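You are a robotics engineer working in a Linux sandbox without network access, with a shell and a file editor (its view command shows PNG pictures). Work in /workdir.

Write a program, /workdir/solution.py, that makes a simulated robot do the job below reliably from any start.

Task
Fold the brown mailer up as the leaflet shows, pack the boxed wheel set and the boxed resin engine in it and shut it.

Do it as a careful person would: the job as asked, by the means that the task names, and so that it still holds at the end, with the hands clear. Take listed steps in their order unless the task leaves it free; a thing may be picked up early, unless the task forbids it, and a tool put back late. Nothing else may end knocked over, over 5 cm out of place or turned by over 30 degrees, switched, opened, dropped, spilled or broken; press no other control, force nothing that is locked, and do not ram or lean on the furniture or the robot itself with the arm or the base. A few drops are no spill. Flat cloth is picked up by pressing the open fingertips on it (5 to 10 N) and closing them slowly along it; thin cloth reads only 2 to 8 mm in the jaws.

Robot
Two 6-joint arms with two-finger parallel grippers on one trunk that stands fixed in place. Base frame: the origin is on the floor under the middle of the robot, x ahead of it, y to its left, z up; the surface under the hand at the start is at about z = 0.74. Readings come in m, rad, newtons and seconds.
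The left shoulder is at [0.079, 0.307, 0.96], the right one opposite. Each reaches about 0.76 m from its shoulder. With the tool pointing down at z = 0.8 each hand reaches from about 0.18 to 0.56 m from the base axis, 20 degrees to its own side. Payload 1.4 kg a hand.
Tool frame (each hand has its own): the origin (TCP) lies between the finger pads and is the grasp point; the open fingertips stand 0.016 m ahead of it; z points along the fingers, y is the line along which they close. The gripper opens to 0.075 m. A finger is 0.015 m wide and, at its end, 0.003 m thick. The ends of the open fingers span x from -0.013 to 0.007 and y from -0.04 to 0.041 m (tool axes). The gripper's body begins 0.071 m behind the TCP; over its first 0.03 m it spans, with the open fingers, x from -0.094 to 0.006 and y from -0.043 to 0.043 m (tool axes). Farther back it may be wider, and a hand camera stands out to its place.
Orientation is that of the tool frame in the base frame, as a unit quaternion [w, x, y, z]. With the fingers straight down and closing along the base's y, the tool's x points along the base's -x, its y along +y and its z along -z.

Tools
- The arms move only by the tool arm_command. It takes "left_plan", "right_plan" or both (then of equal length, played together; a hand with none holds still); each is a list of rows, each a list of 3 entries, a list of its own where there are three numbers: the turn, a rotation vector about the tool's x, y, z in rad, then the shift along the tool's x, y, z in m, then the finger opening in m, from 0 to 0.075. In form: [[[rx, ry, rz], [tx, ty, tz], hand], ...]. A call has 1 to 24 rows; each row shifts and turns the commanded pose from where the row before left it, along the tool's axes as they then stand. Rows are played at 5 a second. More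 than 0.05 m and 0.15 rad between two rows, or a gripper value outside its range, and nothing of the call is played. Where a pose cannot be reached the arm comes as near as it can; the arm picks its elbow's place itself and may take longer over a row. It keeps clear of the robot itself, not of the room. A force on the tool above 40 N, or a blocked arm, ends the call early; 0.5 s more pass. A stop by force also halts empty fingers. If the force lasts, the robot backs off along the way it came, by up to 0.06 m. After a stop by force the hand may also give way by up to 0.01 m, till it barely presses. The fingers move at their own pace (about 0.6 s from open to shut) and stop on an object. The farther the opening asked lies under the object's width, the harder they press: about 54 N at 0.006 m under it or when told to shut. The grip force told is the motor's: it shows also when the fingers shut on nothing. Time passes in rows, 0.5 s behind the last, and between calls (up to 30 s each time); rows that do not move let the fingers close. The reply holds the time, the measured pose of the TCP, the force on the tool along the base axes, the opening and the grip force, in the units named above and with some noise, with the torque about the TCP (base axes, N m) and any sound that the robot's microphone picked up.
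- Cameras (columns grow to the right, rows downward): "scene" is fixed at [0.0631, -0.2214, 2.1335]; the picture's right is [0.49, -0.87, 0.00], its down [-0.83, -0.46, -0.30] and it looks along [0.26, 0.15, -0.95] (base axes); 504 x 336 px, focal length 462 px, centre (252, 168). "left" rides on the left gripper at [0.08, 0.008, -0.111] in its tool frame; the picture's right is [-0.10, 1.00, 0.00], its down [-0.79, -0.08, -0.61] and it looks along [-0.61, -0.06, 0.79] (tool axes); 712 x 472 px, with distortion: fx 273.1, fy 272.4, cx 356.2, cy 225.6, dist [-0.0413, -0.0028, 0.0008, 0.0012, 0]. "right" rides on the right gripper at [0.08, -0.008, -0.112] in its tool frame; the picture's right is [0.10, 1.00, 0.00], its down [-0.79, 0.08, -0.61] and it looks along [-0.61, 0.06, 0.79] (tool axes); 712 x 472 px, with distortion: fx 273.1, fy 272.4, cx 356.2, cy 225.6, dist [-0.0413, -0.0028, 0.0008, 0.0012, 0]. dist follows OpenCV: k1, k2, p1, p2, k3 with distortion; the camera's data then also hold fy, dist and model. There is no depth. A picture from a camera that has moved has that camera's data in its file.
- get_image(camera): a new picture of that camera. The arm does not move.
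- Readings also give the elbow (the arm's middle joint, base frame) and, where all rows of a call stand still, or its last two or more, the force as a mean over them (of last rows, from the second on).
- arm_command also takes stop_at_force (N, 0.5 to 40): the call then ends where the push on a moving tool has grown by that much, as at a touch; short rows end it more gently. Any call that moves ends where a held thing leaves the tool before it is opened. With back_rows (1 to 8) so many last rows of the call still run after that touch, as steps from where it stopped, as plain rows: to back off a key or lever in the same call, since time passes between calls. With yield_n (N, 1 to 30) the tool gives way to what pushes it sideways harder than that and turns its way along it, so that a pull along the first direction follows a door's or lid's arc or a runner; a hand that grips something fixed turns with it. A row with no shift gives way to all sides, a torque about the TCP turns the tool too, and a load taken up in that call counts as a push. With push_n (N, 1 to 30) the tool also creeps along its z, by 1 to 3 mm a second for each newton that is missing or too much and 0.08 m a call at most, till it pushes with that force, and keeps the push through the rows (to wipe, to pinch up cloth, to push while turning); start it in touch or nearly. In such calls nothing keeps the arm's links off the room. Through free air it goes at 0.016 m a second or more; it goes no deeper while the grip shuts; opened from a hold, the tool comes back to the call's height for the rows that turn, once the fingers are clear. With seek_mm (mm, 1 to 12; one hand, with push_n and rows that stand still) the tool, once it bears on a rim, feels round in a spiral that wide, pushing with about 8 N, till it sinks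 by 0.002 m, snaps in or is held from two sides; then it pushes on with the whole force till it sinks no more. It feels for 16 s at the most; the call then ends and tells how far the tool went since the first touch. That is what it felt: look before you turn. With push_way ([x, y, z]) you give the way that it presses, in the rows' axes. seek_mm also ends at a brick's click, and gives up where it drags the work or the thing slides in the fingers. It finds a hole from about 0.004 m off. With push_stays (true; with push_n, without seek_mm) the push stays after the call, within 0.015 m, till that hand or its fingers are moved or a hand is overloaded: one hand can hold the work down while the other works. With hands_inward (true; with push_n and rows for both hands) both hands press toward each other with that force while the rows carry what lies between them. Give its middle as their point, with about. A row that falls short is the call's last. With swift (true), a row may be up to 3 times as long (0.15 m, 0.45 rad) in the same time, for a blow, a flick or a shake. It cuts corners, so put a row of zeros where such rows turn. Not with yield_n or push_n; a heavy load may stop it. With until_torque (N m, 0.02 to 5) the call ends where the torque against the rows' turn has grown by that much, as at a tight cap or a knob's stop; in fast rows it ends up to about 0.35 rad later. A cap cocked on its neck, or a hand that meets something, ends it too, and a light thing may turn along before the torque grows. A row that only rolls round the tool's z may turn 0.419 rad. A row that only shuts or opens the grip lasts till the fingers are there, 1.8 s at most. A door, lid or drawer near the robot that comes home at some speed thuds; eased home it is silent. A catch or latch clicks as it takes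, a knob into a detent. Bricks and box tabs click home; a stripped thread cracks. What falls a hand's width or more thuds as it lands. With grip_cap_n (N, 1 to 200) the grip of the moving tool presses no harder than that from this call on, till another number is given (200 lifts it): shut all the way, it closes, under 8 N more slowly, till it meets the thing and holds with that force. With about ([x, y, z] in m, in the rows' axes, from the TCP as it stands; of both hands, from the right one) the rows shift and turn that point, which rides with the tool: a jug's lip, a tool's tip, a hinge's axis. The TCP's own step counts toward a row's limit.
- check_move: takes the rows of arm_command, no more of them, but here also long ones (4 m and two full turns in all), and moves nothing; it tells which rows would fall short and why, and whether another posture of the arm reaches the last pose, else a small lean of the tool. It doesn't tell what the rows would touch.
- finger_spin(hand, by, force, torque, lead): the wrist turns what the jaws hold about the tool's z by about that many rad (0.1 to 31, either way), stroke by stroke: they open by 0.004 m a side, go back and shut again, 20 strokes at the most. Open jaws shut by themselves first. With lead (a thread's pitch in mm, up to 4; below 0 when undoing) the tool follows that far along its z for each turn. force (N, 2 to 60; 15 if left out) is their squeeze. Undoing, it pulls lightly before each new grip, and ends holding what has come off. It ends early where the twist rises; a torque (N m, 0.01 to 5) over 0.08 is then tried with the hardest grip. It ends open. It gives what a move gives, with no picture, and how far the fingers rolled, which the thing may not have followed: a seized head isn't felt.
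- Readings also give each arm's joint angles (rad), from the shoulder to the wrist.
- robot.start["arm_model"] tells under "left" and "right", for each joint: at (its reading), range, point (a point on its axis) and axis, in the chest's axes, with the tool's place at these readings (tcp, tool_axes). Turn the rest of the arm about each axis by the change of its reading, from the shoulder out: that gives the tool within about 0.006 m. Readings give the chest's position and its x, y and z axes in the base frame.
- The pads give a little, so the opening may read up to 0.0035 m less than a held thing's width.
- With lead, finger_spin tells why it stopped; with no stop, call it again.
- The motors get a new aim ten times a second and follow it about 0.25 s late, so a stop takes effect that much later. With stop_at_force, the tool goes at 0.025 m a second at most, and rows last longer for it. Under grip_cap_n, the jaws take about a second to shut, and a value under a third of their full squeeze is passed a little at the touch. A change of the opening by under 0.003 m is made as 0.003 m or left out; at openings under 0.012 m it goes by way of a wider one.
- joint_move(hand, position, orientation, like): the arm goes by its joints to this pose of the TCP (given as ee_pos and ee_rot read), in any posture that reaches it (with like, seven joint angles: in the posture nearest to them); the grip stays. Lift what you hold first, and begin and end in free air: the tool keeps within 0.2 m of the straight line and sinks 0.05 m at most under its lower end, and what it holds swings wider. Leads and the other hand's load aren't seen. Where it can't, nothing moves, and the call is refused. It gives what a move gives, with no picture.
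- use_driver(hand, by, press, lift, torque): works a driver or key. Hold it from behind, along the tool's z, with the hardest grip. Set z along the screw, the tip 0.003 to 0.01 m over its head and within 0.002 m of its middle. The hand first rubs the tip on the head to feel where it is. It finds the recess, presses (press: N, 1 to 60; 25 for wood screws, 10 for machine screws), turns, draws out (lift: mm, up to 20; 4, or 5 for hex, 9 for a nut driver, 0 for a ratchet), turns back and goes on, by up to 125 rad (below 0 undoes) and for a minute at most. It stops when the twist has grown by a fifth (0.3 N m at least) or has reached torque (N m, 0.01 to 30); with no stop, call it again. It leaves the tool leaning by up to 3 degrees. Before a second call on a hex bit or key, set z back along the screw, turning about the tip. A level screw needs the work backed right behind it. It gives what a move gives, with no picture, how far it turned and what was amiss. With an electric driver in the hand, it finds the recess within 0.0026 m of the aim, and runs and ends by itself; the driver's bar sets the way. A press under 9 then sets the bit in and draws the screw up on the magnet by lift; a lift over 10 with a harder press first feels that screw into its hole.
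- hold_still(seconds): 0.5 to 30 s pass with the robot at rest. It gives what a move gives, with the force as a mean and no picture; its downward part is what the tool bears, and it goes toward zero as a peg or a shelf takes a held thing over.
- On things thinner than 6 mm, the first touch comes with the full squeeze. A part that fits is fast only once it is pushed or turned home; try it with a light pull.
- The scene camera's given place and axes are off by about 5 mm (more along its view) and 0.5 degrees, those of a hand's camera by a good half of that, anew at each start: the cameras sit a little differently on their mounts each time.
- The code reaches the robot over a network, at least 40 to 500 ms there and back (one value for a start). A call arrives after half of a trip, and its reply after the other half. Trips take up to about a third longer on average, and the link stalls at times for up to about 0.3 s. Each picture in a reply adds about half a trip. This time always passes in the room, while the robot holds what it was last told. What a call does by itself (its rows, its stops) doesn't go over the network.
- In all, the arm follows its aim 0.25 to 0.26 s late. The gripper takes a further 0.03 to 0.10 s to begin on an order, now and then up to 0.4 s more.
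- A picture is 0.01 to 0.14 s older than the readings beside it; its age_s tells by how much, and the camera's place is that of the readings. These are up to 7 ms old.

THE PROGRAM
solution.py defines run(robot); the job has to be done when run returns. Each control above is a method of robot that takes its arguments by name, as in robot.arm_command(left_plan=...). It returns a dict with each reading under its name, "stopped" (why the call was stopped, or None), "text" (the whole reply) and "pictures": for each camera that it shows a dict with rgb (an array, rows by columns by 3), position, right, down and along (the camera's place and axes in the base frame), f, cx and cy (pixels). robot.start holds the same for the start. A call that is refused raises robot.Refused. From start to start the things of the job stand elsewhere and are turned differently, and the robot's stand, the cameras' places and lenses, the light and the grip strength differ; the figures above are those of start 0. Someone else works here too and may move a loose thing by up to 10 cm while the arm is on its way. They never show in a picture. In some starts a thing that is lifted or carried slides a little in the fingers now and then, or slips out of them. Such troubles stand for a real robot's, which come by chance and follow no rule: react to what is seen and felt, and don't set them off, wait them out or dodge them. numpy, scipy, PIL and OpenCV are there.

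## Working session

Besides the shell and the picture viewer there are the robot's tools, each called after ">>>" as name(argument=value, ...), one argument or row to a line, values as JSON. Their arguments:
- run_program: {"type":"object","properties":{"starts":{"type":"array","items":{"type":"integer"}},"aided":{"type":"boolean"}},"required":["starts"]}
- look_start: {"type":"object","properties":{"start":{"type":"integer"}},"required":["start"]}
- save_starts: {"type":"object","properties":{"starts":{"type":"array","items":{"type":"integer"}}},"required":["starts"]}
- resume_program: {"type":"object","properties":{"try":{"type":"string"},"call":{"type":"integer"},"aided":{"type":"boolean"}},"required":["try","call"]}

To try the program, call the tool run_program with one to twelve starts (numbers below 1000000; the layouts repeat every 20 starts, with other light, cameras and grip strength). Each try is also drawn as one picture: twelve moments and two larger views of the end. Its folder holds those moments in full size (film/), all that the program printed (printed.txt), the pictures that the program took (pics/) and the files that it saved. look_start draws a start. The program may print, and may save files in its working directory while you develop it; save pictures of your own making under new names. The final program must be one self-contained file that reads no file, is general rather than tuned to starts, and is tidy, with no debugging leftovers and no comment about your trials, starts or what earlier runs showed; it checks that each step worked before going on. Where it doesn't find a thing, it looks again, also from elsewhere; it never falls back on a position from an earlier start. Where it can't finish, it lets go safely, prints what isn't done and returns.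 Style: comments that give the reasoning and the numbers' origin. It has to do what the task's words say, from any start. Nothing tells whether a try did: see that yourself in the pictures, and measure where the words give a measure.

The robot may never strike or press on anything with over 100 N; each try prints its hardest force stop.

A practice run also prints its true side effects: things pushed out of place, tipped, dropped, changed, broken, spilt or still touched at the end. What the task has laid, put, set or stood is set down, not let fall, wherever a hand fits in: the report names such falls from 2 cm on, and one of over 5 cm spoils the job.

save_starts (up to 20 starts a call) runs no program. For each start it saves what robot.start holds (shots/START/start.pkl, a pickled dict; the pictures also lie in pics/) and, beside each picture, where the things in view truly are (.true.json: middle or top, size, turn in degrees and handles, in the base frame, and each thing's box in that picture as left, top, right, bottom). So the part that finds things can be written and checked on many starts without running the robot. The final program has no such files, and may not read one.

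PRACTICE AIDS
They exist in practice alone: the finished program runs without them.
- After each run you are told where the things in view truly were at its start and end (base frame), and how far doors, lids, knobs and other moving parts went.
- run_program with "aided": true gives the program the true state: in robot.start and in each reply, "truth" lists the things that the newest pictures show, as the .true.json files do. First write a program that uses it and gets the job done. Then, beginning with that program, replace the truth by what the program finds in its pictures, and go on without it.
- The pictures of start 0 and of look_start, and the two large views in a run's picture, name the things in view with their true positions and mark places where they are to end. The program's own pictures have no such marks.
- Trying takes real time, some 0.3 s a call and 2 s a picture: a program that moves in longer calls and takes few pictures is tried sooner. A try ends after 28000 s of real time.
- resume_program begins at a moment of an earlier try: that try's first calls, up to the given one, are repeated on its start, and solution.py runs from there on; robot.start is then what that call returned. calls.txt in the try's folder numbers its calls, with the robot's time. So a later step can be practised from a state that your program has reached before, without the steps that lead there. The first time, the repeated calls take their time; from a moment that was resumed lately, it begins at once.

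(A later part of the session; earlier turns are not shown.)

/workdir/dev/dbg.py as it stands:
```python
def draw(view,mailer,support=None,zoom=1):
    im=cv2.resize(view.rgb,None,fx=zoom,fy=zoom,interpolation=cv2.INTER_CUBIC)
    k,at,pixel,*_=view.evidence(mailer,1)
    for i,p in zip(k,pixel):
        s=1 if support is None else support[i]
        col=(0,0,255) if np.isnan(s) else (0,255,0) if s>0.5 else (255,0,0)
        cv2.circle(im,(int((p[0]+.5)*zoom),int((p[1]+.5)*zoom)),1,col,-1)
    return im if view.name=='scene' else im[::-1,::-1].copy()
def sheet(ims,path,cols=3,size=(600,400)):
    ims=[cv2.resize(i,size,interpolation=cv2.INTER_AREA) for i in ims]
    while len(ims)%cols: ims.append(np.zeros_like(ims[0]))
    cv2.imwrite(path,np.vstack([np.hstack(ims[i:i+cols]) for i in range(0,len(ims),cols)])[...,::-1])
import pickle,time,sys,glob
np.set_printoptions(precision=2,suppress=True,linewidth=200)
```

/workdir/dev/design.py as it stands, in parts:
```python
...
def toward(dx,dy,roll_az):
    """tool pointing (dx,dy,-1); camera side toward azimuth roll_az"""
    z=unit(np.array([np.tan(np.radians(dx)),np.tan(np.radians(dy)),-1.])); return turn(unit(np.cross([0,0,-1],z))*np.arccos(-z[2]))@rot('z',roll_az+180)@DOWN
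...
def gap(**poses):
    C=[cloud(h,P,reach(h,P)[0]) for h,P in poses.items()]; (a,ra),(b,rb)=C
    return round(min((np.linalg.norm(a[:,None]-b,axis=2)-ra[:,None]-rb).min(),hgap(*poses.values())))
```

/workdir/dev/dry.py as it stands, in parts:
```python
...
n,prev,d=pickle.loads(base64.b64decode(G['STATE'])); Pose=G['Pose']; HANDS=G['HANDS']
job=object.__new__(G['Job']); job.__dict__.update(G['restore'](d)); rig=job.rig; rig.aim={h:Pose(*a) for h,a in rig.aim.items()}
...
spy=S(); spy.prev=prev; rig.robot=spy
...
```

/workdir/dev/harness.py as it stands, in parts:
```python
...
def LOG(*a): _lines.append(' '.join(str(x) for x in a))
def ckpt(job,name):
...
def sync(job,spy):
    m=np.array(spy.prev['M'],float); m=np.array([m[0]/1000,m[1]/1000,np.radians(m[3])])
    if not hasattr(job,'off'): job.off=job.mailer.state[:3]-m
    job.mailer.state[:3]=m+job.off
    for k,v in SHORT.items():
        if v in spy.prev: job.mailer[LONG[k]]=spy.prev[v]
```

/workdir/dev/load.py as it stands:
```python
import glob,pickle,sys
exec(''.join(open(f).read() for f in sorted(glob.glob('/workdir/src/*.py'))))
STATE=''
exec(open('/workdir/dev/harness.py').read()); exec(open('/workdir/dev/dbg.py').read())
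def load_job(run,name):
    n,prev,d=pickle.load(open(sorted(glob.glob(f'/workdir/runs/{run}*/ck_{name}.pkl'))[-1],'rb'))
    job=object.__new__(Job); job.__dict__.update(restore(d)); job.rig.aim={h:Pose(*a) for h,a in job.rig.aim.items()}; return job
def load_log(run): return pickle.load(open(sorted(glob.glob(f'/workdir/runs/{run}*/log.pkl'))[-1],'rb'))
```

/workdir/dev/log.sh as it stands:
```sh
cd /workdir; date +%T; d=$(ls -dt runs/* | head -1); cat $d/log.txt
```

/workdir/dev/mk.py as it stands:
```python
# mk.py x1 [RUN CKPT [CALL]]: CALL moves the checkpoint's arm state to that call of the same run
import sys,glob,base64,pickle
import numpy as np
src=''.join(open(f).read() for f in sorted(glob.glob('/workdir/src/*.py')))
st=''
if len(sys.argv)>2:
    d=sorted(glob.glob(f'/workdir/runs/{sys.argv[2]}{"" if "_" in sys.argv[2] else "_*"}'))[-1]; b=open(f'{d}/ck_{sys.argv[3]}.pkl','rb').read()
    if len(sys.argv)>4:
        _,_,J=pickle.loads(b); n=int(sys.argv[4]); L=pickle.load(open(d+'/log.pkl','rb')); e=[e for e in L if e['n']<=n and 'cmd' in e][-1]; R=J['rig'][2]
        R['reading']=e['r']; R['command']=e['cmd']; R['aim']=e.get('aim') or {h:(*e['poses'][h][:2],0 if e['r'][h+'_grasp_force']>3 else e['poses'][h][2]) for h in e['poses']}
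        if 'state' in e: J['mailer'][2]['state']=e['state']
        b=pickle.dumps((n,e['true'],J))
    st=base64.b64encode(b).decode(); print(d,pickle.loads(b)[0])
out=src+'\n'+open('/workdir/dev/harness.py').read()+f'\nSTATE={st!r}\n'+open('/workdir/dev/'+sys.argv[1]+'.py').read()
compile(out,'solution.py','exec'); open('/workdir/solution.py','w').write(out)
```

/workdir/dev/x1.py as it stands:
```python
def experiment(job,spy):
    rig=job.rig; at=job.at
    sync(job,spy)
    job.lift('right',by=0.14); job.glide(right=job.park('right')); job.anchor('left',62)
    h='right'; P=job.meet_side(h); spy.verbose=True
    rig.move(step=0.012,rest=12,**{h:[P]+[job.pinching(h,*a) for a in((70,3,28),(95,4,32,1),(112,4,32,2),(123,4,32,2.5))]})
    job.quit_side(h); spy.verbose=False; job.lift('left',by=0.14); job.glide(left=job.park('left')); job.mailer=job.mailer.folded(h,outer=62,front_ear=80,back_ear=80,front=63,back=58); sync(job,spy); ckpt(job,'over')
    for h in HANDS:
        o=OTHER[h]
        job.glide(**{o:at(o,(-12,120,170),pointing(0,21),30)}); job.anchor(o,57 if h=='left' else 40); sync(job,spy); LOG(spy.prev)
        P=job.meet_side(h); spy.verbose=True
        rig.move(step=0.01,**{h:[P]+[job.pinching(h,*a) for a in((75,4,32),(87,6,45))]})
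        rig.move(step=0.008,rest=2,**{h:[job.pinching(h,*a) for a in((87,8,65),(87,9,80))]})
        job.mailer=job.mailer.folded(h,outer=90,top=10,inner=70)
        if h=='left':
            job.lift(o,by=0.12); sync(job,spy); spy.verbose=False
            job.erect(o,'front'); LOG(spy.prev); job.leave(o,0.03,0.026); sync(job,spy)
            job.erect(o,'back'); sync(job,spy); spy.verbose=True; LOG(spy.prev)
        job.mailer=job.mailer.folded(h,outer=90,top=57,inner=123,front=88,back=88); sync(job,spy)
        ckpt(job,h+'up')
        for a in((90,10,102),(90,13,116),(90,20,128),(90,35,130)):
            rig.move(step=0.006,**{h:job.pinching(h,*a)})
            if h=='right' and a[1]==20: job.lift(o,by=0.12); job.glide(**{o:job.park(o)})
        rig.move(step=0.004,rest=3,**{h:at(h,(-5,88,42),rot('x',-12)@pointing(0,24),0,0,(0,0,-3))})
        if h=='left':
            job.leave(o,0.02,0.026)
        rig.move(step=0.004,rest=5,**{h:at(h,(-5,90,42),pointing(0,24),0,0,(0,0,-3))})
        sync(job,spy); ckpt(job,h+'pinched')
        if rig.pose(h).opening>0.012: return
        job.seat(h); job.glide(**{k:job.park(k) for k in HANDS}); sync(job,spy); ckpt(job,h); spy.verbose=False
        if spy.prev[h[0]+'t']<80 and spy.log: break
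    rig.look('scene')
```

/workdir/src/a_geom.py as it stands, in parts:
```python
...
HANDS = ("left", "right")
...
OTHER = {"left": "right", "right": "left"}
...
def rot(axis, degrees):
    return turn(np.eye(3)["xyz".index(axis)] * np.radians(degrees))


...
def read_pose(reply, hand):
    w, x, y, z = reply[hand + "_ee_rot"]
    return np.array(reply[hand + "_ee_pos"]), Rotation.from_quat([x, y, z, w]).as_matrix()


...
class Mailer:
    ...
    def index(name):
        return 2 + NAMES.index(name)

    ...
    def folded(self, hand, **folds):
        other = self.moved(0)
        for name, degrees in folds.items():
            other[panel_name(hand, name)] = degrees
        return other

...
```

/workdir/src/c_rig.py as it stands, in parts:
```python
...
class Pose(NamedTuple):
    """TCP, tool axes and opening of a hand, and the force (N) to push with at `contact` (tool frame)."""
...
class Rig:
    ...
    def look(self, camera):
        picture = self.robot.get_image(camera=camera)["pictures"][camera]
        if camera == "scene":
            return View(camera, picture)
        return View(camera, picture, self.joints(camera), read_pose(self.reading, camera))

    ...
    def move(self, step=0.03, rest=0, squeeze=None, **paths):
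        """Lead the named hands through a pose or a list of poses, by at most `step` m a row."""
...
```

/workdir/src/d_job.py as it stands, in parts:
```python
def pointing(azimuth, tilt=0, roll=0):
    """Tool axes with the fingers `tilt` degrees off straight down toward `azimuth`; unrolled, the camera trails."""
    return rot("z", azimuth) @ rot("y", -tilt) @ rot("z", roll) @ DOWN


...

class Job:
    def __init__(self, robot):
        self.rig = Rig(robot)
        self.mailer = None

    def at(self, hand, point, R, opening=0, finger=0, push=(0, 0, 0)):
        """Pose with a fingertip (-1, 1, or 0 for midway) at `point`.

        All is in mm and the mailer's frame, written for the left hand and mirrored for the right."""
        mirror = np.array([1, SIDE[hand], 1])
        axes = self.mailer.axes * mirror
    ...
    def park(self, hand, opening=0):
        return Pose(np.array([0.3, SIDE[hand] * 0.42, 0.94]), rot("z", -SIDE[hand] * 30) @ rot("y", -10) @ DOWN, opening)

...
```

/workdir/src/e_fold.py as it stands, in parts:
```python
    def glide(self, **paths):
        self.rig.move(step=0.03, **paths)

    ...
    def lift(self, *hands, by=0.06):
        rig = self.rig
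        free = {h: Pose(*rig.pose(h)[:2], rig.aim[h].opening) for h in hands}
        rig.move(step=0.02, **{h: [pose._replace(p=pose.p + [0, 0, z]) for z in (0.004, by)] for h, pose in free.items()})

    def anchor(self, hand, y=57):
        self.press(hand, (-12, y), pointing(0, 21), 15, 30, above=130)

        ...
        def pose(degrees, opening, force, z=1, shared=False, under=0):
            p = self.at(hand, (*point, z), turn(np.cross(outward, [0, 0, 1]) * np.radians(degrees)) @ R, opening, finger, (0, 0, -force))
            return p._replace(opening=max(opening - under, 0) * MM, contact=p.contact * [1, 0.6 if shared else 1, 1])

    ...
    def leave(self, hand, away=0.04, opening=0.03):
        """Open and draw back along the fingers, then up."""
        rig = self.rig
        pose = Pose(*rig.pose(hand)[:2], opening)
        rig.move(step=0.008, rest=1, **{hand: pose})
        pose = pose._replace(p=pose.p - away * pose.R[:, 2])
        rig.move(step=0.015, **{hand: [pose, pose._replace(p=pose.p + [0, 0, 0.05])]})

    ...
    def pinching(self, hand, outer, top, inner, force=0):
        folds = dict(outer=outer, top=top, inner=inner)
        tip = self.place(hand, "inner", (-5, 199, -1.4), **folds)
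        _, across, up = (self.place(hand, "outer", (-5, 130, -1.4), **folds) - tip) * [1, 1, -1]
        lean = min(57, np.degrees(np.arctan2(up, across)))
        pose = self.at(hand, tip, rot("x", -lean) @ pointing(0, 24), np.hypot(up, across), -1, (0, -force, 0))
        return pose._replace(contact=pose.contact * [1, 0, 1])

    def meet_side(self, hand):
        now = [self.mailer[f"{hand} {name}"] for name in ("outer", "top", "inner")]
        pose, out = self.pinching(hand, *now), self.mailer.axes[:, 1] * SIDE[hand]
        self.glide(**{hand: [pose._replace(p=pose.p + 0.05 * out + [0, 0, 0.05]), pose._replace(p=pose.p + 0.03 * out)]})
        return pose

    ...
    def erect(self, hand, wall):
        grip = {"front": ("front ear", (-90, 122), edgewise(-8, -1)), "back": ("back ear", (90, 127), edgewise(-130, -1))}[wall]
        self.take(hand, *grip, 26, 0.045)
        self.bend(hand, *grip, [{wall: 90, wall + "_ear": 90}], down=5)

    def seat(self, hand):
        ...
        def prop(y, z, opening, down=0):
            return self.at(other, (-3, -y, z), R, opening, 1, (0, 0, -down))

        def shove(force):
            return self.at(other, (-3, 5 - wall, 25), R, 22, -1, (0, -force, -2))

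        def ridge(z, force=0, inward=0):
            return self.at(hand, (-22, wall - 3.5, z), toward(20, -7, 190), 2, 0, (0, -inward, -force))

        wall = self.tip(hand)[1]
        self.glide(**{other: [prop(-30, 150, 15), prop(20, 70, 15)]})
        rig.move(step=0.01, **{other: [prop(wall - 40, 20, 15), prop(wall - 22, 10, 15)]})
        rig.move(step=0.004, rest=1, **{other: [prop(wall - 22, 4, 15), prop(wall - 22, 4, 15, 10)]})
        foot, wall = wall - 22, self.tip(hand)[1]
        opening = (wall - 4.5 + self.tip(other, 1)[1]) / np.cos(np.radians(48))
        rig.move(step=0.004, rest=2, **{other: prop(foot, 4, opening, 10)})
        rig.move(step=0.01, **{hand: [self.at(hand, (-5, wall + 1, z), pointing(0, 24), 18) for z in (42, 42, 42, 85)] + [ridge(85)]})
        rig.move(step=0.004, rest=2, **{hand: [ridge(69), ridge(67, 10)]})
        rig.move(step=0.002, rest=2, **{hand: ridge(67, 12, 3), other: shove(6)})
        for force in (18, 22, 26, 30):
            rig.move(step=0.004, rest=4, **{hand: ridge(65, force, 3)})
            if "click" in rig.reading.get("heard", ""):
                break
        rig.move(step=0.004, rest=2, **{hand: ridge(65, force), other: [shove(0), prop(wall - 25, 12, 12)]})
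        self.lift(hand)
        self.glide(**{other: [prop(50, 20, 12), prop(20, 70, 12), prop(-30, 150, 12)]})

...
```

```bash
cd /workdir; sh dev/log.sh
```

```text
20:11:49
221  R -3,29,79|-3,80,38 F2.1,-8.6,-6.9 g66/2 rt=10 ri=48 ro=108 lfe=65 lo=46 rfe=145 rbe=140 lbe=65 F=62 B=59 
222  R -3,29,79|-3,80,38 F2.1,-8.5,-6.8 g66/2 rfe=143 rbe=138 F=60 B=58 
223  R -7,178,131|-7,215,74 F1.2,-2.5,-1.4 g69/0 ri=22 F=63 rt=2 B=57 ro=59 rfe=81 rbe=78 
CKPT over 225
{'M': (385, -10, 0, 0, 0), 'wheel': (571, 189, 0, -130, 0), 'resin': (573, -282, 0, -49, 0), 'rfe': 76, 'rt': 2, 'ro': 59, 'ri': 22, 'li': 21, 'lt': -1, 'lfe': 65, 'lo': 46, 'F': 63, 'rbe': 78, 'lbe': 65, 'B': 57, 'lw': -12, 'L': 0, 'T': 0, 'rw': 0}
230  L -4,70,96|-4,106,42 F0.8,-0.4,0.3 g65/0 lt=5 li=37 lo=90 lfe=90 lbe=90 rt=1 
231  L -3,58,82|-2,94,44 F1.1,-1.5,-2.1 g52/0 lt=11 li=52 lo=94 lfe=99 lbe=98 
232  R -15,50,121|-15,80,121 F-0.1,-0.1,-0.2 g30/0 M=(385,-11,0,0,0) lfe=98 lbe=97 ro=58 
{'M': (386, -14, 0, 0, 0), 'wheel': (571, 189, 0, -130, 0), 'resin': (573, -282, 0, -49, 0), 'rfe': 90, 'rt': 1, 'ro': 53, 'ri': 21, 'li': 55, 'lt': 13, 'lfe': 90, 'lo': 90, 'F': 90, 'rbe': 78, 'lbe': 91, 'B': 58, 'lw': -12, 'L': 0, 'T': 0, 'rw': 0}
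{'M': (387, -16, 0, 0, 0), 'wheel': (571, 189, 0, -130, 0), 'resin': (573, -282, 0, -49, 0), 'rfe': 83, 'rt': 1, 'ro': 53, 'ri': 20, 'li': 55, 'lt': 11, 'lfe': 90, 'lo': 90, 'F': 86, 'rbe': 90, 'lbe': 90, 'B': 90, 'lw': -12, 'L': 0, 'T': 0, 'rw': 0}
CKPT leftup 242
243  L -1,60,63|-1,96,43 F0.9,-2.2,-3.3 g41/4 M=(387,-18,0,0,0) lt=9 li=94 lo=89 lfe=89 rfe=82 
244  L 1,61,56|1,92,45 F0.7,-1.3,-3.2 g33/1 lt=11 li=106 rbe=91 lo=90 lfe=90 F~81 
245  L 1,68,47|1,92,44 F0.1,-0.6,-2.3 g24/1 M=(387,-19,0,0,0) lt=8 li=131 rfe=81 
246  L 1,76,42|1,93,45 F0.5,0.2,-2.6 g17/12 lt=31 li=130 rfe=82 lw=-11 
247  L 2,82,45|2,93,43 F-1.0,-1.9,-3.5 g10/57 M=(387,-19,1,0,0) lt=43 li=127 
248  R 19,78,40|18,104,40 F0.8,0.0,-2.6 g26/0 M=(387,-22,14,0,8) lt=54 rbe=85 li=124 ro=42 rfe=79 F~86 
249  R -0,80,100|-0,106,100 F2.0,-0.1,-2.2 g26/0 M=(387,-22,17,0,10) lt=56 li=123 ro=44 rbe=86 B~95 
250  L 3,80,45|3,88,45 F-0.4,0.3,-3.1 g8/57 M=(387,-24,3,0,1) lt=57 B~90 
CKPT leftpinched 250
251  R -4,-28,81|-4,-18,71 F0.7,-1.9,-1.8 g14/0 M=(387,-23,3,0,1) li=122 L=-2 F=83 
252  R -5,-77,20|-5,-67,9 F0.7,-2.0,-2.1 g14/0 M=(389,-21,2,1,1) 
253  R -5,-77,13|-5,-67,3 F0.3,-1.6,-11.3 g14/0 M=(389,-20,1,1,0) rbe=85 
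254  R -4,-88,27|-5,-66,3 F0.6,-2.3,-11.9 g32/0 M=(390,-19,1,1,0) 
255  L -21,91,84 F-0.3,0.2,0.6 g2/0 M=(390,-19,0,1,0) li=120 lt=59 
256  L -21,93,66 F0.1,-0.1,-9.7 g1/0 li=117 lt=62 
257  L -23,90,66 F0.3,-2.7,-11.5 g2/1 R -6,-89,25|-6,-75,9 F0.2,-6.9,-2.4 g21/0 li=109 lt=69 B=84 L=-1 rbe=80 
258  L -23,91,65 F0.4,-2.9,-18.3 g2/0  
259  L -23,92,64 F0.2,-2.9,-22.2 g1/0  
260  L -26,94,59 F-0.3,-2.3,-24.0 g1/0  
261  L -26,95,59 F-0.5,-2.3,-27.8 g1/0  
262  L -26,98,58 F-0.6,0.5,-28.0 g1/0 R -5,-74,19|-5,-66,10 F0.5,-1.9,-2.0 g12/0 ro=45 
263  L -24,98,119 F0.5,-0.2,-0.7 g2/0 M=(390,-11,0,0,0) li=99 lo=88 lfe=89 lt=56 lbe=89 F=82 B=82 rbe=79 
264  R -2,25,163|-2,34,154 F1.9,-4.5,-3.4 g12/0 M=(390,-10,0,0,0) li=75 lt=38 lfe=77 lo=50 lbe=76 F=78 B~76 
265  L -91,446,183 F-0.1,-0.0,0.2 R -98,398,185 F0.1,0.1,-0.6 ro=46 rbe=78 
CKPT left 265
CKPT end 266
```

```bash
cd /workdir; cat > dev/tab.py <<'E'
exec(open('/workdir/dev/load.py').read())
for spec in sys.argv[1:]:
  run,h,a,b=spec.split(',')
  for e in load_log(run):
    if int(a)<=e['n']<=int(b):
        T={t['name'][13:]:t['now'] for t in e['r'].get('truth',[]) if 'now' in t}; o,t,i=[T.get(h+k,np.nan) for k in(' outer wall',' wall top',' inner wall')]
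        oo=90 if np.isnan(o) else o
        A=np.radians(np.cumsum([oo,t,i])); y=93.3+np.cos(A)@[63,6.8,64]; z=1.4+np.sin(A)@[63,6.8,64]
        print(run,e['n'],o,t,i,'tab %.1f %.1f'%(y,z),[T.get(k) for k in('front wall','back wall',h+' front ear',h+' back ear')],*[e['r'].get(k+'_contact_force') for k in HANDS])
E
python3 dev/tab.py 065,left,246,254 069,left,241,246 071,left,253,261
```

```text
065 246 90.4 57.7 121.7 tab 86.9 4.0 [81.5, 91.3, 90.0, None] [0.5, -1.7, -0.8] [-1.5, -1.1, 9.2]
065 247 90.3 56.3 119.7 tab 83.2 4.3 [81.5, 84.4, 89.8, None] [-0.6, 0.4, -0.4] [-0.3, -1.6, 8.6]
065 248 90.3 56.3 119.7 tab 83.2 4.3 [81.5, 84.3, 89.8, None] [-1.6, 2.0, -0.4] [-0.5, -1.3, 9.7]
065 249 90.3 59.3 117.1 tab 83.4 3.9 [81.6, 84.1, 89.9, None] [-1.0, 0.4, 9.6] [-0.5, -0.9, 8.5]
065 250 90.4 60.5 119.1 tab 86.9 3.7 [81.7, 83.9, 90.0, None] [-0.5, 0.4, 9.1] [0.8, -1.1, 8.4]
065 251 90.2 65.3 114.6 tab 87.0 3.2 [82.0, 83.9, 89.7, None] [-1.8, 1.4, 15.9] [0.4, -0.6, 8.1]
065 252 90.1 71.2 108.9 tab 87.0 2.6 [82.4, 83.9, 89.6, None] [-1.8, 0.6, 20.8] [-0.1, -0.3, 7.6]
065 253 90.2 79.7 100.6 tab 86.9 1.6 [83.1, 83.9, 89.7, None] [-2.2, 0.2, 23.8] [0.3, 0.0, 7.7]
065 254 90.0 92.9 87.6 tab 87.1 0.1 [87.6, 87.6, 89.6, None] [-0.3, -0.2, 25.3] [0.3, 0.8, 9.7]
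069 241 90.5 57.4 121.9 tab 86.8 4.0 [82.0, 90.2, 90.0, 90.0] [-2.4, 2.6, 5.2] [-1.0, -1.3, 9.0]
069 242 90.4 56.7 120.5 tab 84.5 4.1 [82.0, 90.1, 89.9, 90.0] [2.7, -1.7, 0.0] [-0.1, -0.8, 8.9]
069 243 90.2 60.2 117.6 tab 84.9 3.8 [81.7, 83.0, 89.8, 89.8] [1.3, -0.3, 9.1] [-1.3, 0.0, 8.5]
069 244 90.2 68.9 109.5 tab 85.2 2.8 [82.1, 82.6, 89.7, 89.7] [0.0, 0.1, 22.2] [0.2, -0.6, 8.3]
069 245 90.2 69.1 109.4 tab 85.3 2.8 [82.4, 82.6, 89.7, 89.7] [-0.6, -0.3, 26.2] [0.5, -0.8, 8.8]
069 246 90.2 69.1 109.3 tab 85.2 2.8 [82.4, 82.5, 89.7, 89.7] [-1.3, 2.1, 30.0] [-0.3, -1.0, 7.5]
071 253 90.5 56.6 122.5 tab 86.6 4.1 [83.0, 89.5, 90.0, 90.0] [-1.3, 0.1, 1.7] [-0.4, -1.3, 9.4]
071 254 90.5 57.0 122.4 tab 86.9 4.1 [83.0, 89.5, 89.9, 89.9] [-0.4, 1.1, 2.9] [-1.4, -3.4, 8.9]
071 255 90.4 59.1 120.3 tab 86.8 3.9 [83.0, 89.5, 90.0, 90.0] [0.1, -1.1, 0.4] [-1.5, -2.9, 8.7]
071 256 90.3 62.5 117.2 tab 86.9 3.5 [83.0, 89.5, 89.9, 89.8] [-0.5, -0.3, 11.4] [0.0, -1.9, 8.9]
071 257 90.3 68.9 109.2 tab 84.8 2.8 [82.9, 84.5, 89.9, 89.9] [-0.8, 3.0, 12.4] [-1.4, -6.0, 0.5]
071 258 90.4 68.9 109.3 tab 84.9 2.8 [82.9, 84.4, 90.0, 90.0] [-2.3, 4.1, 20.1] [-0.5, -5.4, -0.1]
071 259 90.4 68.9 109.3 tab 84.9 2.8 [82.8, 84.4, 90.0, 90.0] [-1.2, 2.4, 24.1] [-0.3, -4.9, 0.1]
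071 260 90.4 68.9 109.3 tab 84.9 2.8 [82.8, 84.3, 90.0, 90.0] [-1.0, 3.7, 25.8] [-0.2, -5.1, 0.0]
071 261 90.4 68.9 109.4 tab 85.0 2.8 [82.7, 84.3, 90.0, 90.0] [-1.8, 4.6, 28.5] [-1.3, -4.2, -0.7]
```

```bash
cd /workdir; python3 - <<'E'
s=open('src/e_fold.py').read()
i=s.index('        def shove('); j=s.index('        def ridge(')
s=s[:i]+s[j:]
i=s.index('        rig.move(step=0.002, rest=2, **{hand: ridge(67, 12, 3)'); j=s.index('        self.glide(**{other: [prop(50, 20, 12)')
s=s[:i]+'''        for extra, force in ((3.2, 24), (3.2, 28), (6.4, 8), (6.4, 26), (6.4, 31)):
            rig.move(step=0.004, rest=1, **{other: prop(foot, 4, opening + extra, 10)})
            rig.move(step=0.004, rest=4, **{hand: ridge(65, force)})
            if "click" in rig.reading.get("heard", ""):
                break
        self.lift(hand)
        rig.move(step=0.006, **{other: [prop(foot, 4, 12, 10), prop(foot, 8, 12)]})
'''+s[j:]
open('src/e_fold.py','w').write(s)
s=open('dev/x1.py').read()
i=s.index("    job.lift('right',by=0.14)"); j=s.index("    for h in HANDS:")
s=s[:i]+'''    spy.verbose=True; job.seat('left'); sync(job,spy); ckpt(job,'left'); spy.verbose=False; job.glide(right=job.park('right'))
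    if spy.prev['lt']<80 and spy.log: return
'''+s[j:].replace("for h in HANDS:\n        o=","for h in ('right',):\n        o=").replace("rot('x',-12)","rot('x',-2)")
open('dev/x1.py','w').write(s)
E
python3 dev/mk.py x1 071 leftpinched && python3 dev/dry.py | grep -v "r:F:\|l:F:"
```

```text
/workdir/runs/071_start16 250
near l:L:5(palm@81) l:lw:4(palm@82) r:L:3(palm@84) r:T:3(palm@83) r:rw:3(palm@83) spy.verbose=True; job.seat('left'); sync(job,spy);
near l:L:5(palm@81) l:lw:4(palm@82) r:B:3(palm@83) r:L:3(palm@83) spy.verbose=True; job.seat('left'); sync(job,spy);
body 82 gap 13 (44, 'r3') rig.move(step=0.01, **{other: [prop(wall - 40, 20, < spy.verbose=True; job.seat('left'); sync(job,spy);
near l:L:5(palm@81) l:lw:4(palm@82) r:B:3(palm@84) r:L:3(palm@83) spy.verbose=True; job.seat('left'); sync(job,spy);
near r:B:3(palm@84) r:L:3(palm@83) spy.verbose=True; job.seat('left'); sync(job,spy);
near r:B:3(palm@83) r:L:3(palm@83) spy.verbose=True; job.seat('left'); sync(job,spy);
near r:ri:-9(palm@95) rig.move(step=0.01,**{h:[P]+[job.pinching(h,*a) fo
near r:ri:-15(palm@101) rig.move(step=0.008,rest=2,**{h:[job.pinching(h,*a
body 17 gap 94 (47, 'r3') rig.move(step=0.004, rest=4, **{hand: ridge(65, fo < job.seat(h); job.glide(**{k:job.park(k) for k in H
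dry ok, 123 s
```

>>> resume_program(
  try="071_start16",
  call=250,
  aided=true,
)

```text
start 16: the program ran to its end; ended at 629 s after 12 calls; force stops 0; side effects: none; picture: runs/072_start16/film.png
truly, at the start (base frame, m): brown mailer middle [0.39, -0.045, 0.741], turned -90.0 degrees; boxed wheel set middle [0.571, 0.189, 0.749], turned -130.0 degrees; brown mailer inside top [0.394, -0.045, 0.743], turned -90.0 degrees; boxed resin engine middle [0.573, -0.282, 0.749], turned -49.0 degrees; brown mailer right inner wall middle [0.39, -0.239, 0.741], turned to 0.0 degrees (shut 90.0, open 0.0); brown mailer right wall top middle [0.39, -0.205, 0.741], turned to 0.0 degrees (shut 90.0, open 0.0); brown mailer right front ear middle [0.303, -0.16, 0.741], turned to -0.0 degrees (shut 90.0, open 0.0); brown mailer left inner wall middle [0.389, 0.149, 0.741], turned to 0.0 degrees (shut 90.0, open 0.0); folded blue t-shirt middle [0.56, 0.653, 0.771], turned -89.0 degrees; brown mailer right outer wall middle [0.39, -0.17, 0.741], turned to -0.0 degrees (shut 90.0, open 0.0); folded blue t-shirt middle [0.563, 0.657, 0.75], turned -91.0 degrees; brown mailer left wall top middle [0.389, 0.115, 0.741], turned to 0.0 degrees (shut 90.0, open 0.0)
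truly, at the end (base frame, m): brown mailer middle [0.39, -0.019, 0.741], turned -89.0 degrees; boxed wheel set middle [0.571, 0.189, 0.749], turned -130.0 degrees; brown mailer inside top [0.394, -0.019, 0.743], turned -89.0 degrees; boxed resin engine middle [0.573, -0.282, 0.749], turned -49.0 degrees; brown mailer left wall top middle [0.388, 0.071, 0.805], turned to 79.0 degrees (shut 90.0, open 0.0); brown mailer left lid wing middle [0.451, 0.087, 0.86], turned to -11.4 degrees (shut 90.0, open 0.0); brown mailer left front ear middle [0.355, 0.07, 0.773], turned to 89.5 degrees (shut 90.0, open 0.0); brown mailer left inner wall middle [0.388, 0.067, 0.775], turned to 100.2 degrees (shut 90.0, open 0.0); brown mailer left outer wall middle [0.388, 0.074, 0.773], turned to 89.6 degrees (shut 90.0, open 0.0); brown mailer left back ear middle [0.42, 0.072, 0.772], turned to 89.5 degrees (shut 90.0, open 0.0); brown mailer lid middle [0.449, -0.018, 0.859], turned to -1.4 degrees (shut 90.0, open 0.0); brown mailer tuck flap middle [0.452, -0.018, 0.942], turned to 0.2 degrees (shut 90.0, open 0.0); brown mailer front wall middle [0.332, -0.021, 0.773], turned to 86.9 degrees (shut 90.0, open 0.0); brown mailer back wall middle [0.447, -0.018, 0.773], turned to 89.4 degrees (shut 90.0, open 0.0); brown mailer right front ear middle [0.359, -0.113, 0.773], turned to 82.7 degrees (shut 90.0, open 0.0); brown mailer right lid wing middle [0.451, -0.123, 0.86], turned to 0.2 degrees (shut 90.0, open 0.0)
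truly, parts that move: brown mailer right inner wall turns from 90 (shut) to 0 (open) degrees: 0 at the start, 0 to 47.8 on the way, 20.5 at the end; brown mailer right wall top turns from 90 (shut) to 0 (open) degrees: 0 at the start, 0 to 9.9 on the way, 0.9 at the end; brown mailer right front ear turns from 90 (shut) to 0 (open) degrees: -0 at the start, -0 to 145 on the way, 82.7 at the end; brown mailer left inner wall turns from 90 (shut) to 0 (open) degrees: 0 at the start, 0 to 130.9 on the way, 100.2 at the end; brown mailer right outer wall turns from 90 (shut) to 0 (open) degrees: -0 at the start, -0 to 108.4 on the way, 43.5 at the end; brown mailer left wall top turns from 90 (shut) to 0 (open) degrees: 0 at the start, -0.8 to 80.3 on the way, 79 at the end; brown mailer right back ear turns from 90 (shut) to 0 (open) degrees: 65 at the start, 65 to 140.1 on the way, 85.4 at the end; brown mailer front wall turns from 90 (shut) to 0 (open) degrees: 67.9 at the start, 60.3 to 89.8 on the way, 86.9 at the end
```

```bash
cd /workdir; sh dev/log.sh
```

```text
20:23:30
251  R -4,-28,81|-4,-18,71 F0.7,-1.8,-1.7 g14/0 M=(387,-23,3,0,1) li=122 L=-2 F=83 
252  R -5,-77,20|-5,-67,9 F0.7,-1.9,-2.0 g14/0 M=(389,-21,2,1,1) 
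253  R -5,-77,13|-5,-67,3 F0.2,-1.4,-11.2 g14/0 M=(389,-20,1,1,0) rbe=85 
254  R -5,-88,27|-5,-66,3 F0.5,-2.0,-12.0 g32/0 M=(390,-19,1,1,0) 
255  L -21,91,85 F-0.1,0.0,0.1 g2/0 M=(390,-19,0,1,0) li=120 lt=59 
256  L -21,93,66 F0.0,-0.0,-9.6 g1/0 li=117 lt=63 
257  R -4,-88,29|-5,-64,2 F0.7,-2.8,-12.9 g36/0  
258  L -25,96,61 F-0.2,0.1,-23.0 g1/0 li=100 lt=80 F=86 B=89 rfe=82 {'heard': 'click, click'}
259  L -22,95,121 F0.1,0.2,0.1 g2/0 F=87 
260  R -4,-74,16|-4,-66,7 F0.5,-2.6,-2.7 g12/0 lt=79 L=-1 rfe=83 
261  R -4,25,160|-3,33,151 F0.6,-1.6,-1.8 g12/0  
CKPT left 261
CKPT end 262
```

```bash
cd /workdir; python3 - <<'E'
s=open('src/e_fold.py').read()
s=s.replace('''                break
        self.lift(hand)
''','''                break
        rig.move(step=0.004, rest=6, **{hand: ridge(65, 27)})
        self.lift(hand)
''')
open('src/e_fold.py','w').write(s)
E
python3 dev/mk.py x1 071 leftpinched
```

```text
/workdir/runs/071_start16 250
```

>>> resume_program(
  try="071_start16",
  call=250,
  aided=true,
)

```text
start 16: the program ran to its end; ended at 652 s after 23 calls; force stops 0; side effects: swap mailer right side is still touched; swap mailer right inner is still touched; picture: runs/073_start16/film.png
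truly, at the start (base frame, m): brown mailer middle [0.39, -0.045, 0.741], turned -90.0 degrees; boxed wheel set middle [0.571, 0.189, 0.749], turned -130.0 degrees; brown mailer inside top [0.394, -0.045, 0.743], turned -90.0 degrees; boxed resin engine middle [0.573, -0.282, 0.749], turned -49.0 degrees; brown mailer right inner wall middle [0.39, -0.239, 0.741], turned to 0.0 degrees (shut 90.0, open 0.0); brown mailer right wall top middle [0.39, -0.205, 0.741], turned to 0.0 degrees (shut 90.0, open 0.0); brown mailer right front ear middle [0.303, -0.16, 0.741], turned to -0.0 degrees (shut 90.0, open 0.0); brown mailer left inner wall middle [0.389, 0.149, 0.741], turned to 0.0 degrees (shut 90.0, open 0.0); folded blue t-shirt middle [0.56, 0.653, 0.771], turned -89.0 degrees; brown mailer right outer wall middle [0.39, -0.17, 0.741], turned to -0.0 degrees (shut 90.0, open 0.0); folded blue t-shirt middle [0.563, 0.657, 0.75], turned -91.0 degrees; brown mailer left wall top middle [0.389, 0.115, 0.741], turned to 0.0 degrees (shut 90.0, open 0.0)
truly, at the end (base frame, m): brown mailer middle [0.391, -0.018, 0.741], turned -88.0 degrees; boxed wheel set middle [0.571, 0.189, 0.749], turned -130.0 degrees; brown mailer inside top [0.395, -0.018, 0.743], turned -88.0 degrees; boxed resin engine middle [0.573, -0.282, 0.749], turned -49.0 degrees; brown mailer right wall top middle [0.393, -0.11, 0.808], turned to 12.8 degrees (shut 90.0, open 0.0); brown mailer right inner wall middle [0.393, -0.091, 0.787], turned to 129.2 degrees (shut 90.0, open 0.0); brown mailer right outer wall middle [0.393, -0.111, 0.773], turned to 90.2 degrees (shut 90.0, open 0.0); brown mailer right front ear middle [0.36, -0.109, 0.773], turned to 89.8 degrees (shut 90.0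, open 0.0); brown mailer right back ear middle [0.425, -0.107, 0.772], turned to 89.8 degrees (shut 90.0, open 0.0); brown mailer left inner wall middle [0.389, 0.068, 0.775], turned to 99.4 degrees (shut 90.0, open 0.0); brown mailer left front ear middle [0.356, 0.071, 0.773], turned to 89.5 degrees (shut 90.0, open 0.0); brown mailer left outer wall middle [0.388, 0.075, 0.773], turned to 89.6 degrees (shut 90.0, open 0.0); brown mailer front wall middle [0.333, -0.02, 0.773], turned to 87.6 degrees (shut 90.0, open 0.0); brown mailer left wall top middle [0.388, 0.072, 0.805], turned to 79.9 degrees (shut 90.0, open 0.0); brown mailer back wall middle [0.448, -0.017, 0.773], turned to 89.4 degrees (shut 90.0, open 0.0); brown mailer right lid wing middle [0.453, -0.122, 0.86], turned to 0.6 degrees (shut 90.0, open 0.0)
truly, parts that move: brown mailer right inner wall turns from 90 (shut) to 0 (open) degrees: 0 at the start, 0 to 129.2 on the way, 129.2 at the end; brown mailer right wall top turns from 90 (shut) to 0 (open) degrees: 0 at the start, 0 to 16.9 on the way, 12.8 at the end; brown mailer right front ear turns from 90 (shut) to 0 (open) degrees: -0 at the start, -0 to 90 on the way, 89.8 at the end; brown mailer left inner wall turns from 90 (shut) to 0 (open) degrees: 0 at the start, 0 to 122.6 on the way, 99.4 at the end; brown mailer right outer wall turns from 90 (shut) to 0 (open) degrees: -0 at the start, -0 to 90.4 on the way, 90.2 at the end; brown mailer left wall top turns from 90 (shut) to 0 (open) degrees: 0 at the start, 0 to 81.2 on the way, 79.9 at the end; brown mailer left outer wall turns from 90 (shut) to 0 (open) degrees: 90.5 at the start, 89.6 to 90.5 on the way, 89.6 at the end; brown mailer left front ear turns from 90 (shut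) to 0 (open) degrees: 90 at the start, 89.5 to 90 on the way, 89.5 at the end
EXC
```

```bash
cd /workdir; sh dev/log.sh | tail -n +9
```

```text
258  L -25,96,61 F-0.3,0.1,-22.9 g1/0 li=100 lt=81 F=87 B=89 rfe=82 {'heard': 'click, click'}
259  L -26,98,58 F-0.6,0.5,-24.4 g1/0 li=99 rfe=83 
260  L -23,98,119 F0.1,-0.1,-0.7 g2/0  
261  R -5,-74,16|-5,-66,7 F0.7,-2.6,-2.9 g12/0 lt=80 L=-1 
262  R -4,25,160|-4,33,151 F0.7,-2.1,-2.1 g12/0  
CKPT left 262
{'M': (390, -19, 0, 1, 0), 'wheel': (571, 189, 0, -130, 0), 'resin': (573, -282, 0, -49, 0), 'rfe': 83, 'rt': 1, 'ro': 44, 'ri': 20, 'li': 99, 'lt': 80, 'lfe': 90, 'lo': 90, 'F': 87, 'rbe': 85, 'lbe': 90, 'B': 89, 'lw': -11, 'L': -1, 'T': 0, 'rw': 0}
268  R -7,75,93|-7,110,41 F1.1,-3.3,-1.2 g62/0 rt=6 ri=33 ro=90 rfe=90 rbe=90 
269  R -5,63,80|-5,99,42 F1.8,-4.1,-5.0 g52/0 rt=15 ri=57 F=88 
CKPT rightup 269
270  R -2,58,67|-2,94,45 F0.9,-1.6,-4.5 g42/0 rt=17 ri=81 
271  R -1,64,56|-1,94,45 F0.6,-1.1,-4.2 g32/1 rt=15 ri=105 
272  R -0,71,47|-0,94,44 F-0.2,0.1,-2.2 g23/1 M=(391,-18,0,2,0) rt=13 ri=129 rw=1 
273  L -11,25,20|-11,55,21 F-13.0,7.6,49.0 g30/0  {'left hand out of reach, approached as far as the arm can': 'row 6 (row 6: the arm would meet the other arm; short by 0.019 m and 0.0 rad)'}
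[('experiment', "if h=='right' and a[1]==20: job.lift(o,by=0.12); job.glide(*"), ('lift', 'rig.move(step=0.02, **{h: [pose._replace(p=pose.p + [0, 0, z'), ('move', 'self.play({h: rows + rows[-1:] * rest for h, rows in poses.i'), ('play', 'raise Trouble(f"a move ended early: {stop}")')] Trouble('a move ended early: left hand out of reach, approached as far as the arm can')
CKPT end 273
```

```bash
cd /workdir; cat > dev/d1.py <<'E'
exec(open('/workdir/dev/design.py').read())
L={e['n']:e for e in load_log('073')}
for n in(272,273):
    e=L[n]; P={h:Pose(*read_pose(e['r'],h),0.03) for h in HANDS}; C={h:Pose(*e['cmd'][h],0.03) for h in HANDS}
    print(n,gap(**P),gap(**C),[(P[h].p*1000,C[h].p*1000,np.degrees(e['r'][h+'_joint angles']),e['r'][h+'_contact_force']) for h in HANDS])
print(L[273]['r']['text'][:1500])
for dz in(0,20,40,60,100):
    Q=dict(P); Q['left']=P['left']._replace(p=P['left'].p+[0,0,dz/1000]); print(dz,gap(**Q))
E
python3 dev/d1.py
```

```text
272 20 23 [(array([376.5,  29.1, 755.9]), array([342.3,  55. , 716.9]), array([ 42. ,  43.2,   0. ,  97.8,  27.7, 103.3,  40.9]), [-0.9, 0.0, 17.2]), (array([ 389.9, -101.4,  802.6]), array([ 385.4, -101.6,  795.8]), array([ 30.1,  23.1,   0. , 121.8,   9.1,  95.3,  29.9]), [-1.3, -1.2, 2.5])]
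273 26 55 [(array([377.6,  28.5, 776.1]), array([379.4,  29.3, 880.1]), array([ 41.9,  41.2,   0. ,  95.9,  32.1, 103.3,  40.9]), [-0.1, 0.5, -0.3]), (array([ 389.8, -101.3,  802.7]), array([ 385.4, -101.6,  795.8]), array([ 30.1,  23.1,   0. , 121.8,   9.1,  95.3,  29.9]), [-2.1, -1.2, 2.2])]
time: 652.1
left_ee_pos: [0.3776, 0.0285, 0.7761]
left_ee_rot: [0.147, -0.002, 0.989, 0.024]
left_contact_force: [-0.1, 0.5, -0.3]
left_ft_torque: [-0.02, 0.0, 0.01]
left_grip_width: 0.03
left_grasp_force: 0.2
left_joint angles: [0.731, 0.719, 0.0, 1.674, 0.56, 1.803, 0.714]
left_elbow: [0.2039, 0.17, 1.159]
left hand out of reach, approached as far as the arm can: row 6 (row 6: the arm would meet the other arm; short by 0.019 m and 0.0 rad)
right_ee_pos: [0.3898, -0.1013, 0.8027]
right_ee_rot: [0.217, 0.008, 0.973, 0.073]
right_contact_force: [-2.1, -1.2, 2.2]
right_ft_torque: [0.11, -0.04, -0.03]
right_grip_width: 0.0232
right_grasp_force: 1.1
right_joint angles: [0.525, 0.403, 0.0, 2.126, 0.159, 1.663, 0.522]
right_elbow: [0.1669, -0.238, 1.203]
left joints allow a turn about the tool's z of: [0.0, -1.222]
chest position: [0.0001, -0.0001, 0.9599]
chest axes: [[1.0, 0.0, 0.0], [0.0, 1.0, 0.0], [0.0, 0.0, 1.0]]
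0 26
20 38
40 48
60 52
100 55
```

View /workdir/runs/073_start16/film.png

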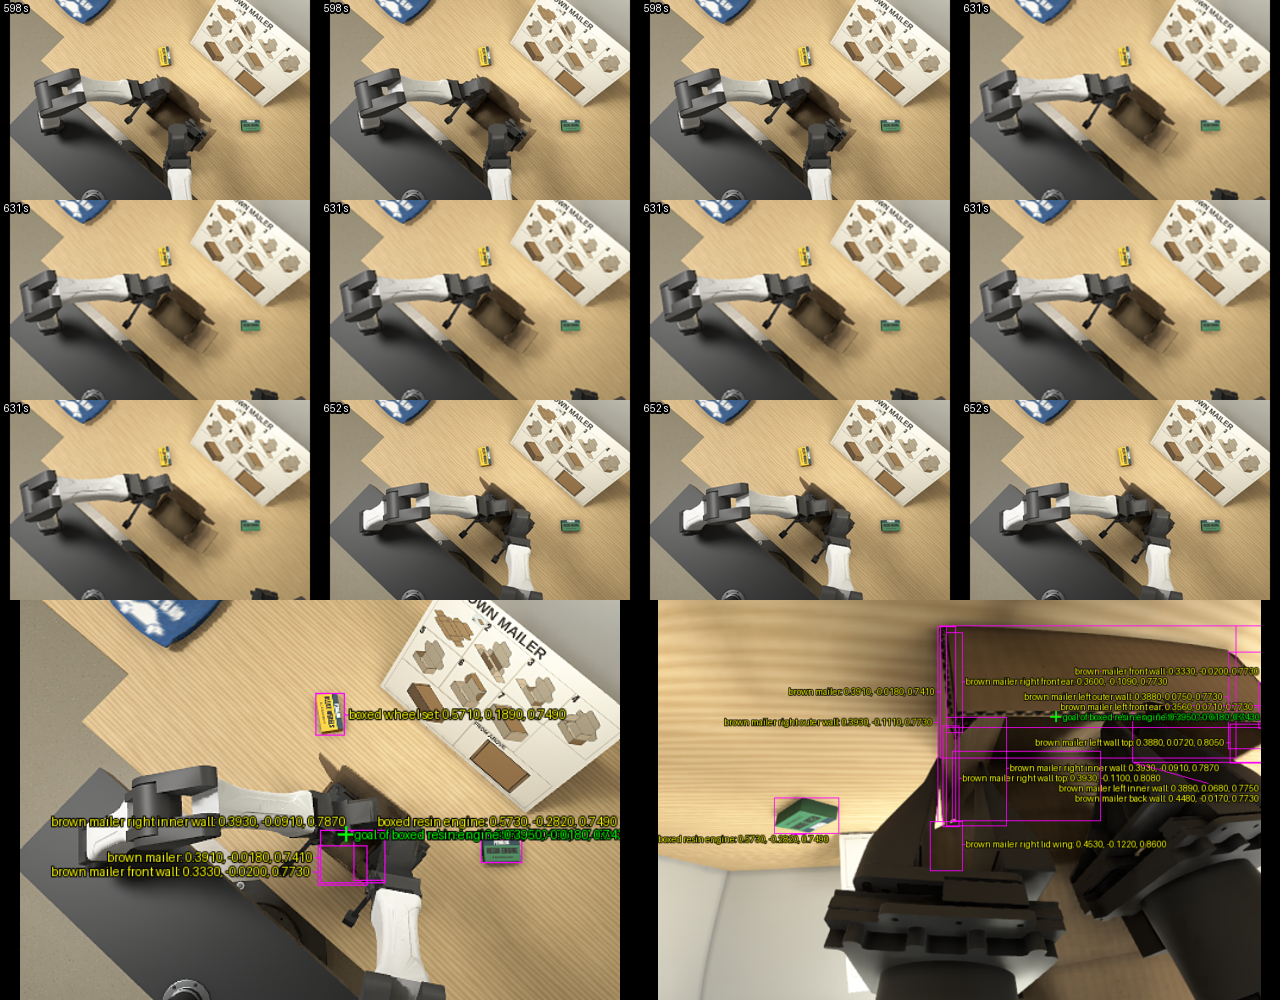

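```bash
cd /workdir; python3 - <<'E'
s=open('src/e_fold.py').read()
s=s.replace("(-22, wall - 3.5, z), toward(20, -7, 190), 2","(-24, wall - 3, z), toward(20, 1, 190), 1")
s+='''
    def roll(self, hand, first):
        rig, other = self.rig, OTHER[hand]
        self.glide(**{other: self.at(other, (-12, 120, 170), pointing(0, 21), 30)})
        self.anchor(other, 57 if first else 42)
        path = [self.meet_side(hand)] + [self.pinching(hand, *a) for a in ((75, 4, 32), (87, 6, 45), (87, 8, 65), (87, 9, 80))]
        rig.move(step=0.009, rest=2, **{hand: path})
        self.lift(other, by=0.13)
        self.track()
        if first:
            self.erect(other, "front")
            self.leave(other, 0.03, 0.026)
            self.track()
            self.erect(other, "back")
            self.track()
        else:
            self.glide(**{other: self.at(other, (-12, 120, 170), pointing(0, 21), 30)})
        rig.move(step=0.006, **{hand: [self.pinching(hand, *a) for a in ((90, 10, 102), (90, 13, 116), (90, 20, 128), (90, 35, 130))]})
        if first:
            rig.move(step=0.004, rest=3, **{hand: self.at(hand, (-5, 88, 42), rot("x", -9) @ pointing(0, 24), 0, 0, (0, 0, -3))})
            self.leave(other, 0.02, 0.026)
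        rig.move(step=0.004, rest=5, **{hand: self.at(hand, (-5, 89, 42), pointing(0, 24), 0, 0, (0, 0, -3))})
        self.track()
        self.mailer = self.mailer.folded(hand, outer=90, top=57, inner=123, front=88, back=88)
'''
s=s.replace("class Job:","class Job:\n    def track(self): pass\n")
open('src/e_fold.py','w').write(s)
E
cat > dev/x1.py <<'E'
def experiment(job,spy):
    rig=job.rig; at=job.at; job.track=lambda:sync(job,spy)
    sync(job,spy); job.glide(right=job.park('right'))
    h='right'
    job.roll(h,False); ckpt(job,h+'pinched'); LOG(spy.prev); spy.verbose=True
    if rig.pose(h).opening>0.012: return
    job.seat(h); sync(job,spy); ckpt(job,h)
    P=lambda z,f=0:{k:at(k,(-10,86,z),toward(18,5,180),2,0,(0,0,-f)) for k in HANDS}
    for k in HANDS[::-1]:
        job.glide(**{OTHER[k]:job.park(OTHER[k])})
        job.glide(**{k:[P(130)[k],P(82)[k]]}); rig.move(step=0.004,rest=6,**{k:[P(66)[k],P(65,25)[k]]}); job.lift(k)
    job.glide(**{k:job.park(k) for k in HANDS}); sync(job,spy); ckpt(job,'box')
    rig.look('scene')
E
python3 dev/mk.py x1 073 left && python3 dev/dry.py | grep -v near
```

```text
/workdir/runs/073_start16 262
dry ok, 103 s
```

>>> resume_program(
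  try="073_start16",
  call=262,
  aided=true,
)

```text
start 16: the program crashed; ended at 656 s after 10 calls; force stops 0; side effects: swap mailer right side is still touched; swap mailer right inner is still touched; picture: runs/074_start16/film.png
truly, at the start (base frame, m): brown mailer middle [0.39, -0.045, 0.741], turned -90.0 degrees; boxed wheel set middle [0.571, 0.189, 0.749], turned -130.0 degrees; brown mailer inside top [0.394, -0.045, 0.743], turned -90.0 degrees; boxed resin engine middle [0.573, -0.282, 0.749], turned -49.0 degrees; brown mailer right inner wall middle [0.39, -0.239, 0.741], turned to 0.0 degrees (shut 90.0, open 0.0); brown mailer right wall top middle [0.39, -0.205, 0.741], turned to 0.0 degrees (shut 90.0, open 0.0); brown mailer right front ear middle [0.303, -0.16, 0.741], turned to -0.0 degrees (shut 90.0, open 0.0); brown mailer left inner wall middle [0.389, 0.149, 0.741], turned to 0.0 degrees (shut 90.0, open 0.0); folded blue t-shirt middle [0.56, 0.653, 0.771], turned -89.0 degrees; brown mailer right outer wall middle [0.39, -0.17, 0.741], turned to -0.0 degrees (shut 90.0, open 0.0); folded blue t-shirt middle [0.563, 0.657, 0.75], turned -91.0 degrees; brown mailer left wall top middle [0.389, 0.115, 0.741], turned to 0.0 degrees (shut 90.0, open 0.0)
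truly, at the end (base frame, m): brown mailer middle [0.39, -0.011, 0.743], turned -88.0 degrees; boxed wheel set middle [0.571, 0.189, 0.749], turned -130.0 degrees; brown mailer inside top [0.394, -0.011, 0.744], turned -88.0 degrees; boxed resin engine middle [0.573, -0.282, 0.749], turned -49.0 degrees; brown mailer right wall top middle [0.394, -0.102, 0.807], turned to 38.4 degrees (shut 90.0, open 0.0); brown mailer right inner wall middle [0.393, -0.094, 0.779], turned to 130.3 degrees (shut 90.0, open 0.0); brown mailer right outer wall middle [0.394, -0.104, 0.773], turned to 90.5 degrees (shut 90.0, open 0.0); brown mailer right front ear middle [0.361, -0.102, 0.773], turned to 90.1 degrees (shut 90.0, open 0.0); brown mailer right back ear middle [0.425, -0.1, 0.772], turned to 90.2 degrees (shut 90.0, open 0.0); brown mailer right lid wing middle [0.453, -0.116, 0.86], turned to 0.2 degrees (shut 90.0, open 0.0); brown mailer left lid wing middle [0.45, 0.094, 0.862], turned to -11.4 degrees (shut 90.0, open 0.0); brown mailer front wall middle [0.333, -0.013, 0.774], turned to 87.7 degrees (shut 90.0, open 0.0); brown mailer back wall middle [0.447, -0.009, 0.774], turned to 89.4 degrees (shut 90.0, open 0.0); brown mailer left wall top middle [0.387, 0.078, 0.808], turned to 79.9 degrees (shut 90.0, open 0.0); brown mailer lid middle [0.449, -0.01, 0.861], turned to -1.1 degrees (shut 90.0, open 0.0); brown mailer tuck flap middle [0.452, -0.011, 0.943], turned to 0.2 degrees (shut 90.0, open 0.0)
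truly, parts that move: brown mailer right inner wall turns from 90 (shut) to 0 (open) degrees: 0 at the start, 0 to 136 on the way, 130.3 at the end; brown mailer right wall top turns from 90 (shut) to 0 (open) degrees: 0 at the start, 0 to 38.4 on the way, 38.4 at the end; brown mailer right front ear turns from 90 (shut) to 0 (open) degrees: -0 at the start, -0 to 90.1 on the way, 90.1 at the end; brown mailer left inner wall turns from 90 (shut) to 0 (open) degrees: 0 at the start, 0 to 122.6 on the way, 99.4 at the end; brown mailer right outer wall turns from 90 (shut) to 0 (open) degrees: -0 at the start, -0 to 90.5 on the way, 90.5 at the end; brown mailer left wall top turns from 90 (shut) to 0 (open) degrees: 0 at the start, 0 to 81.2 on the way, 79.9 at the end; brown mailer left outer wall turns from 90 (shut) to 0 (open) degrees: 90.5 at the start, 89.6 to 90.5 on the way, 89.6 at the end; brown mailer left front ear turns from 90 (shut) to 0 (open) degrees: 90 at the start, 89.5 to 90 on the way, 89.5 at the end
EXC
Traceback (most recent call last):
  File "solution.py", line 1007, in run
    ckpt(job,'end')
    ~~~~^^^^^^^^^^^
  File "solution.py", line 989, in ckpt
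    pickle.dump((spy.n,spy.prev,st(job.__dict__)),open(f'ck_{name}.pkl','wb')); job.rig.robot=spy
                 ^^^^^
AttributeError: 'NoneType' object has no attribute 'n'
```

```bash
cd /workdir; sh dev/log.sh
```

```text
20:33:14cat: runs/074_start16/log.txt: No such file or directory
```

```bash
cd /workdir; sed -i 's/"outer", (-5, 130, -1.4)/"outer", (-5, 124, -1.4)/; s/"inner", (-5, 199, -1.4)/"inner", (-5, 197, -1.4)/; s/(-5, 88, 42)/(-5, 88, 38)/; s/(-5, 89, 42)/(-5, 89, 38)/; s/for z in (42, 42, 42, 85)/for z in (39, 39, 39, 85)/' src/e_fold.py
cat >> dev/harness.py <<'E'
if not hasattr(Job,'track'): Job.track=lambda job:sync(job,job.rig.robot)
E
sed -i 's/; job.track=lambda:sync(job,spy)//' dev/x1.py
python3 dev/mk.py x1 073 left && python3 dev/dry.py | grep -v near
```

```text
/workdir/runs/073_start16 262
dry ok, 102 s
```

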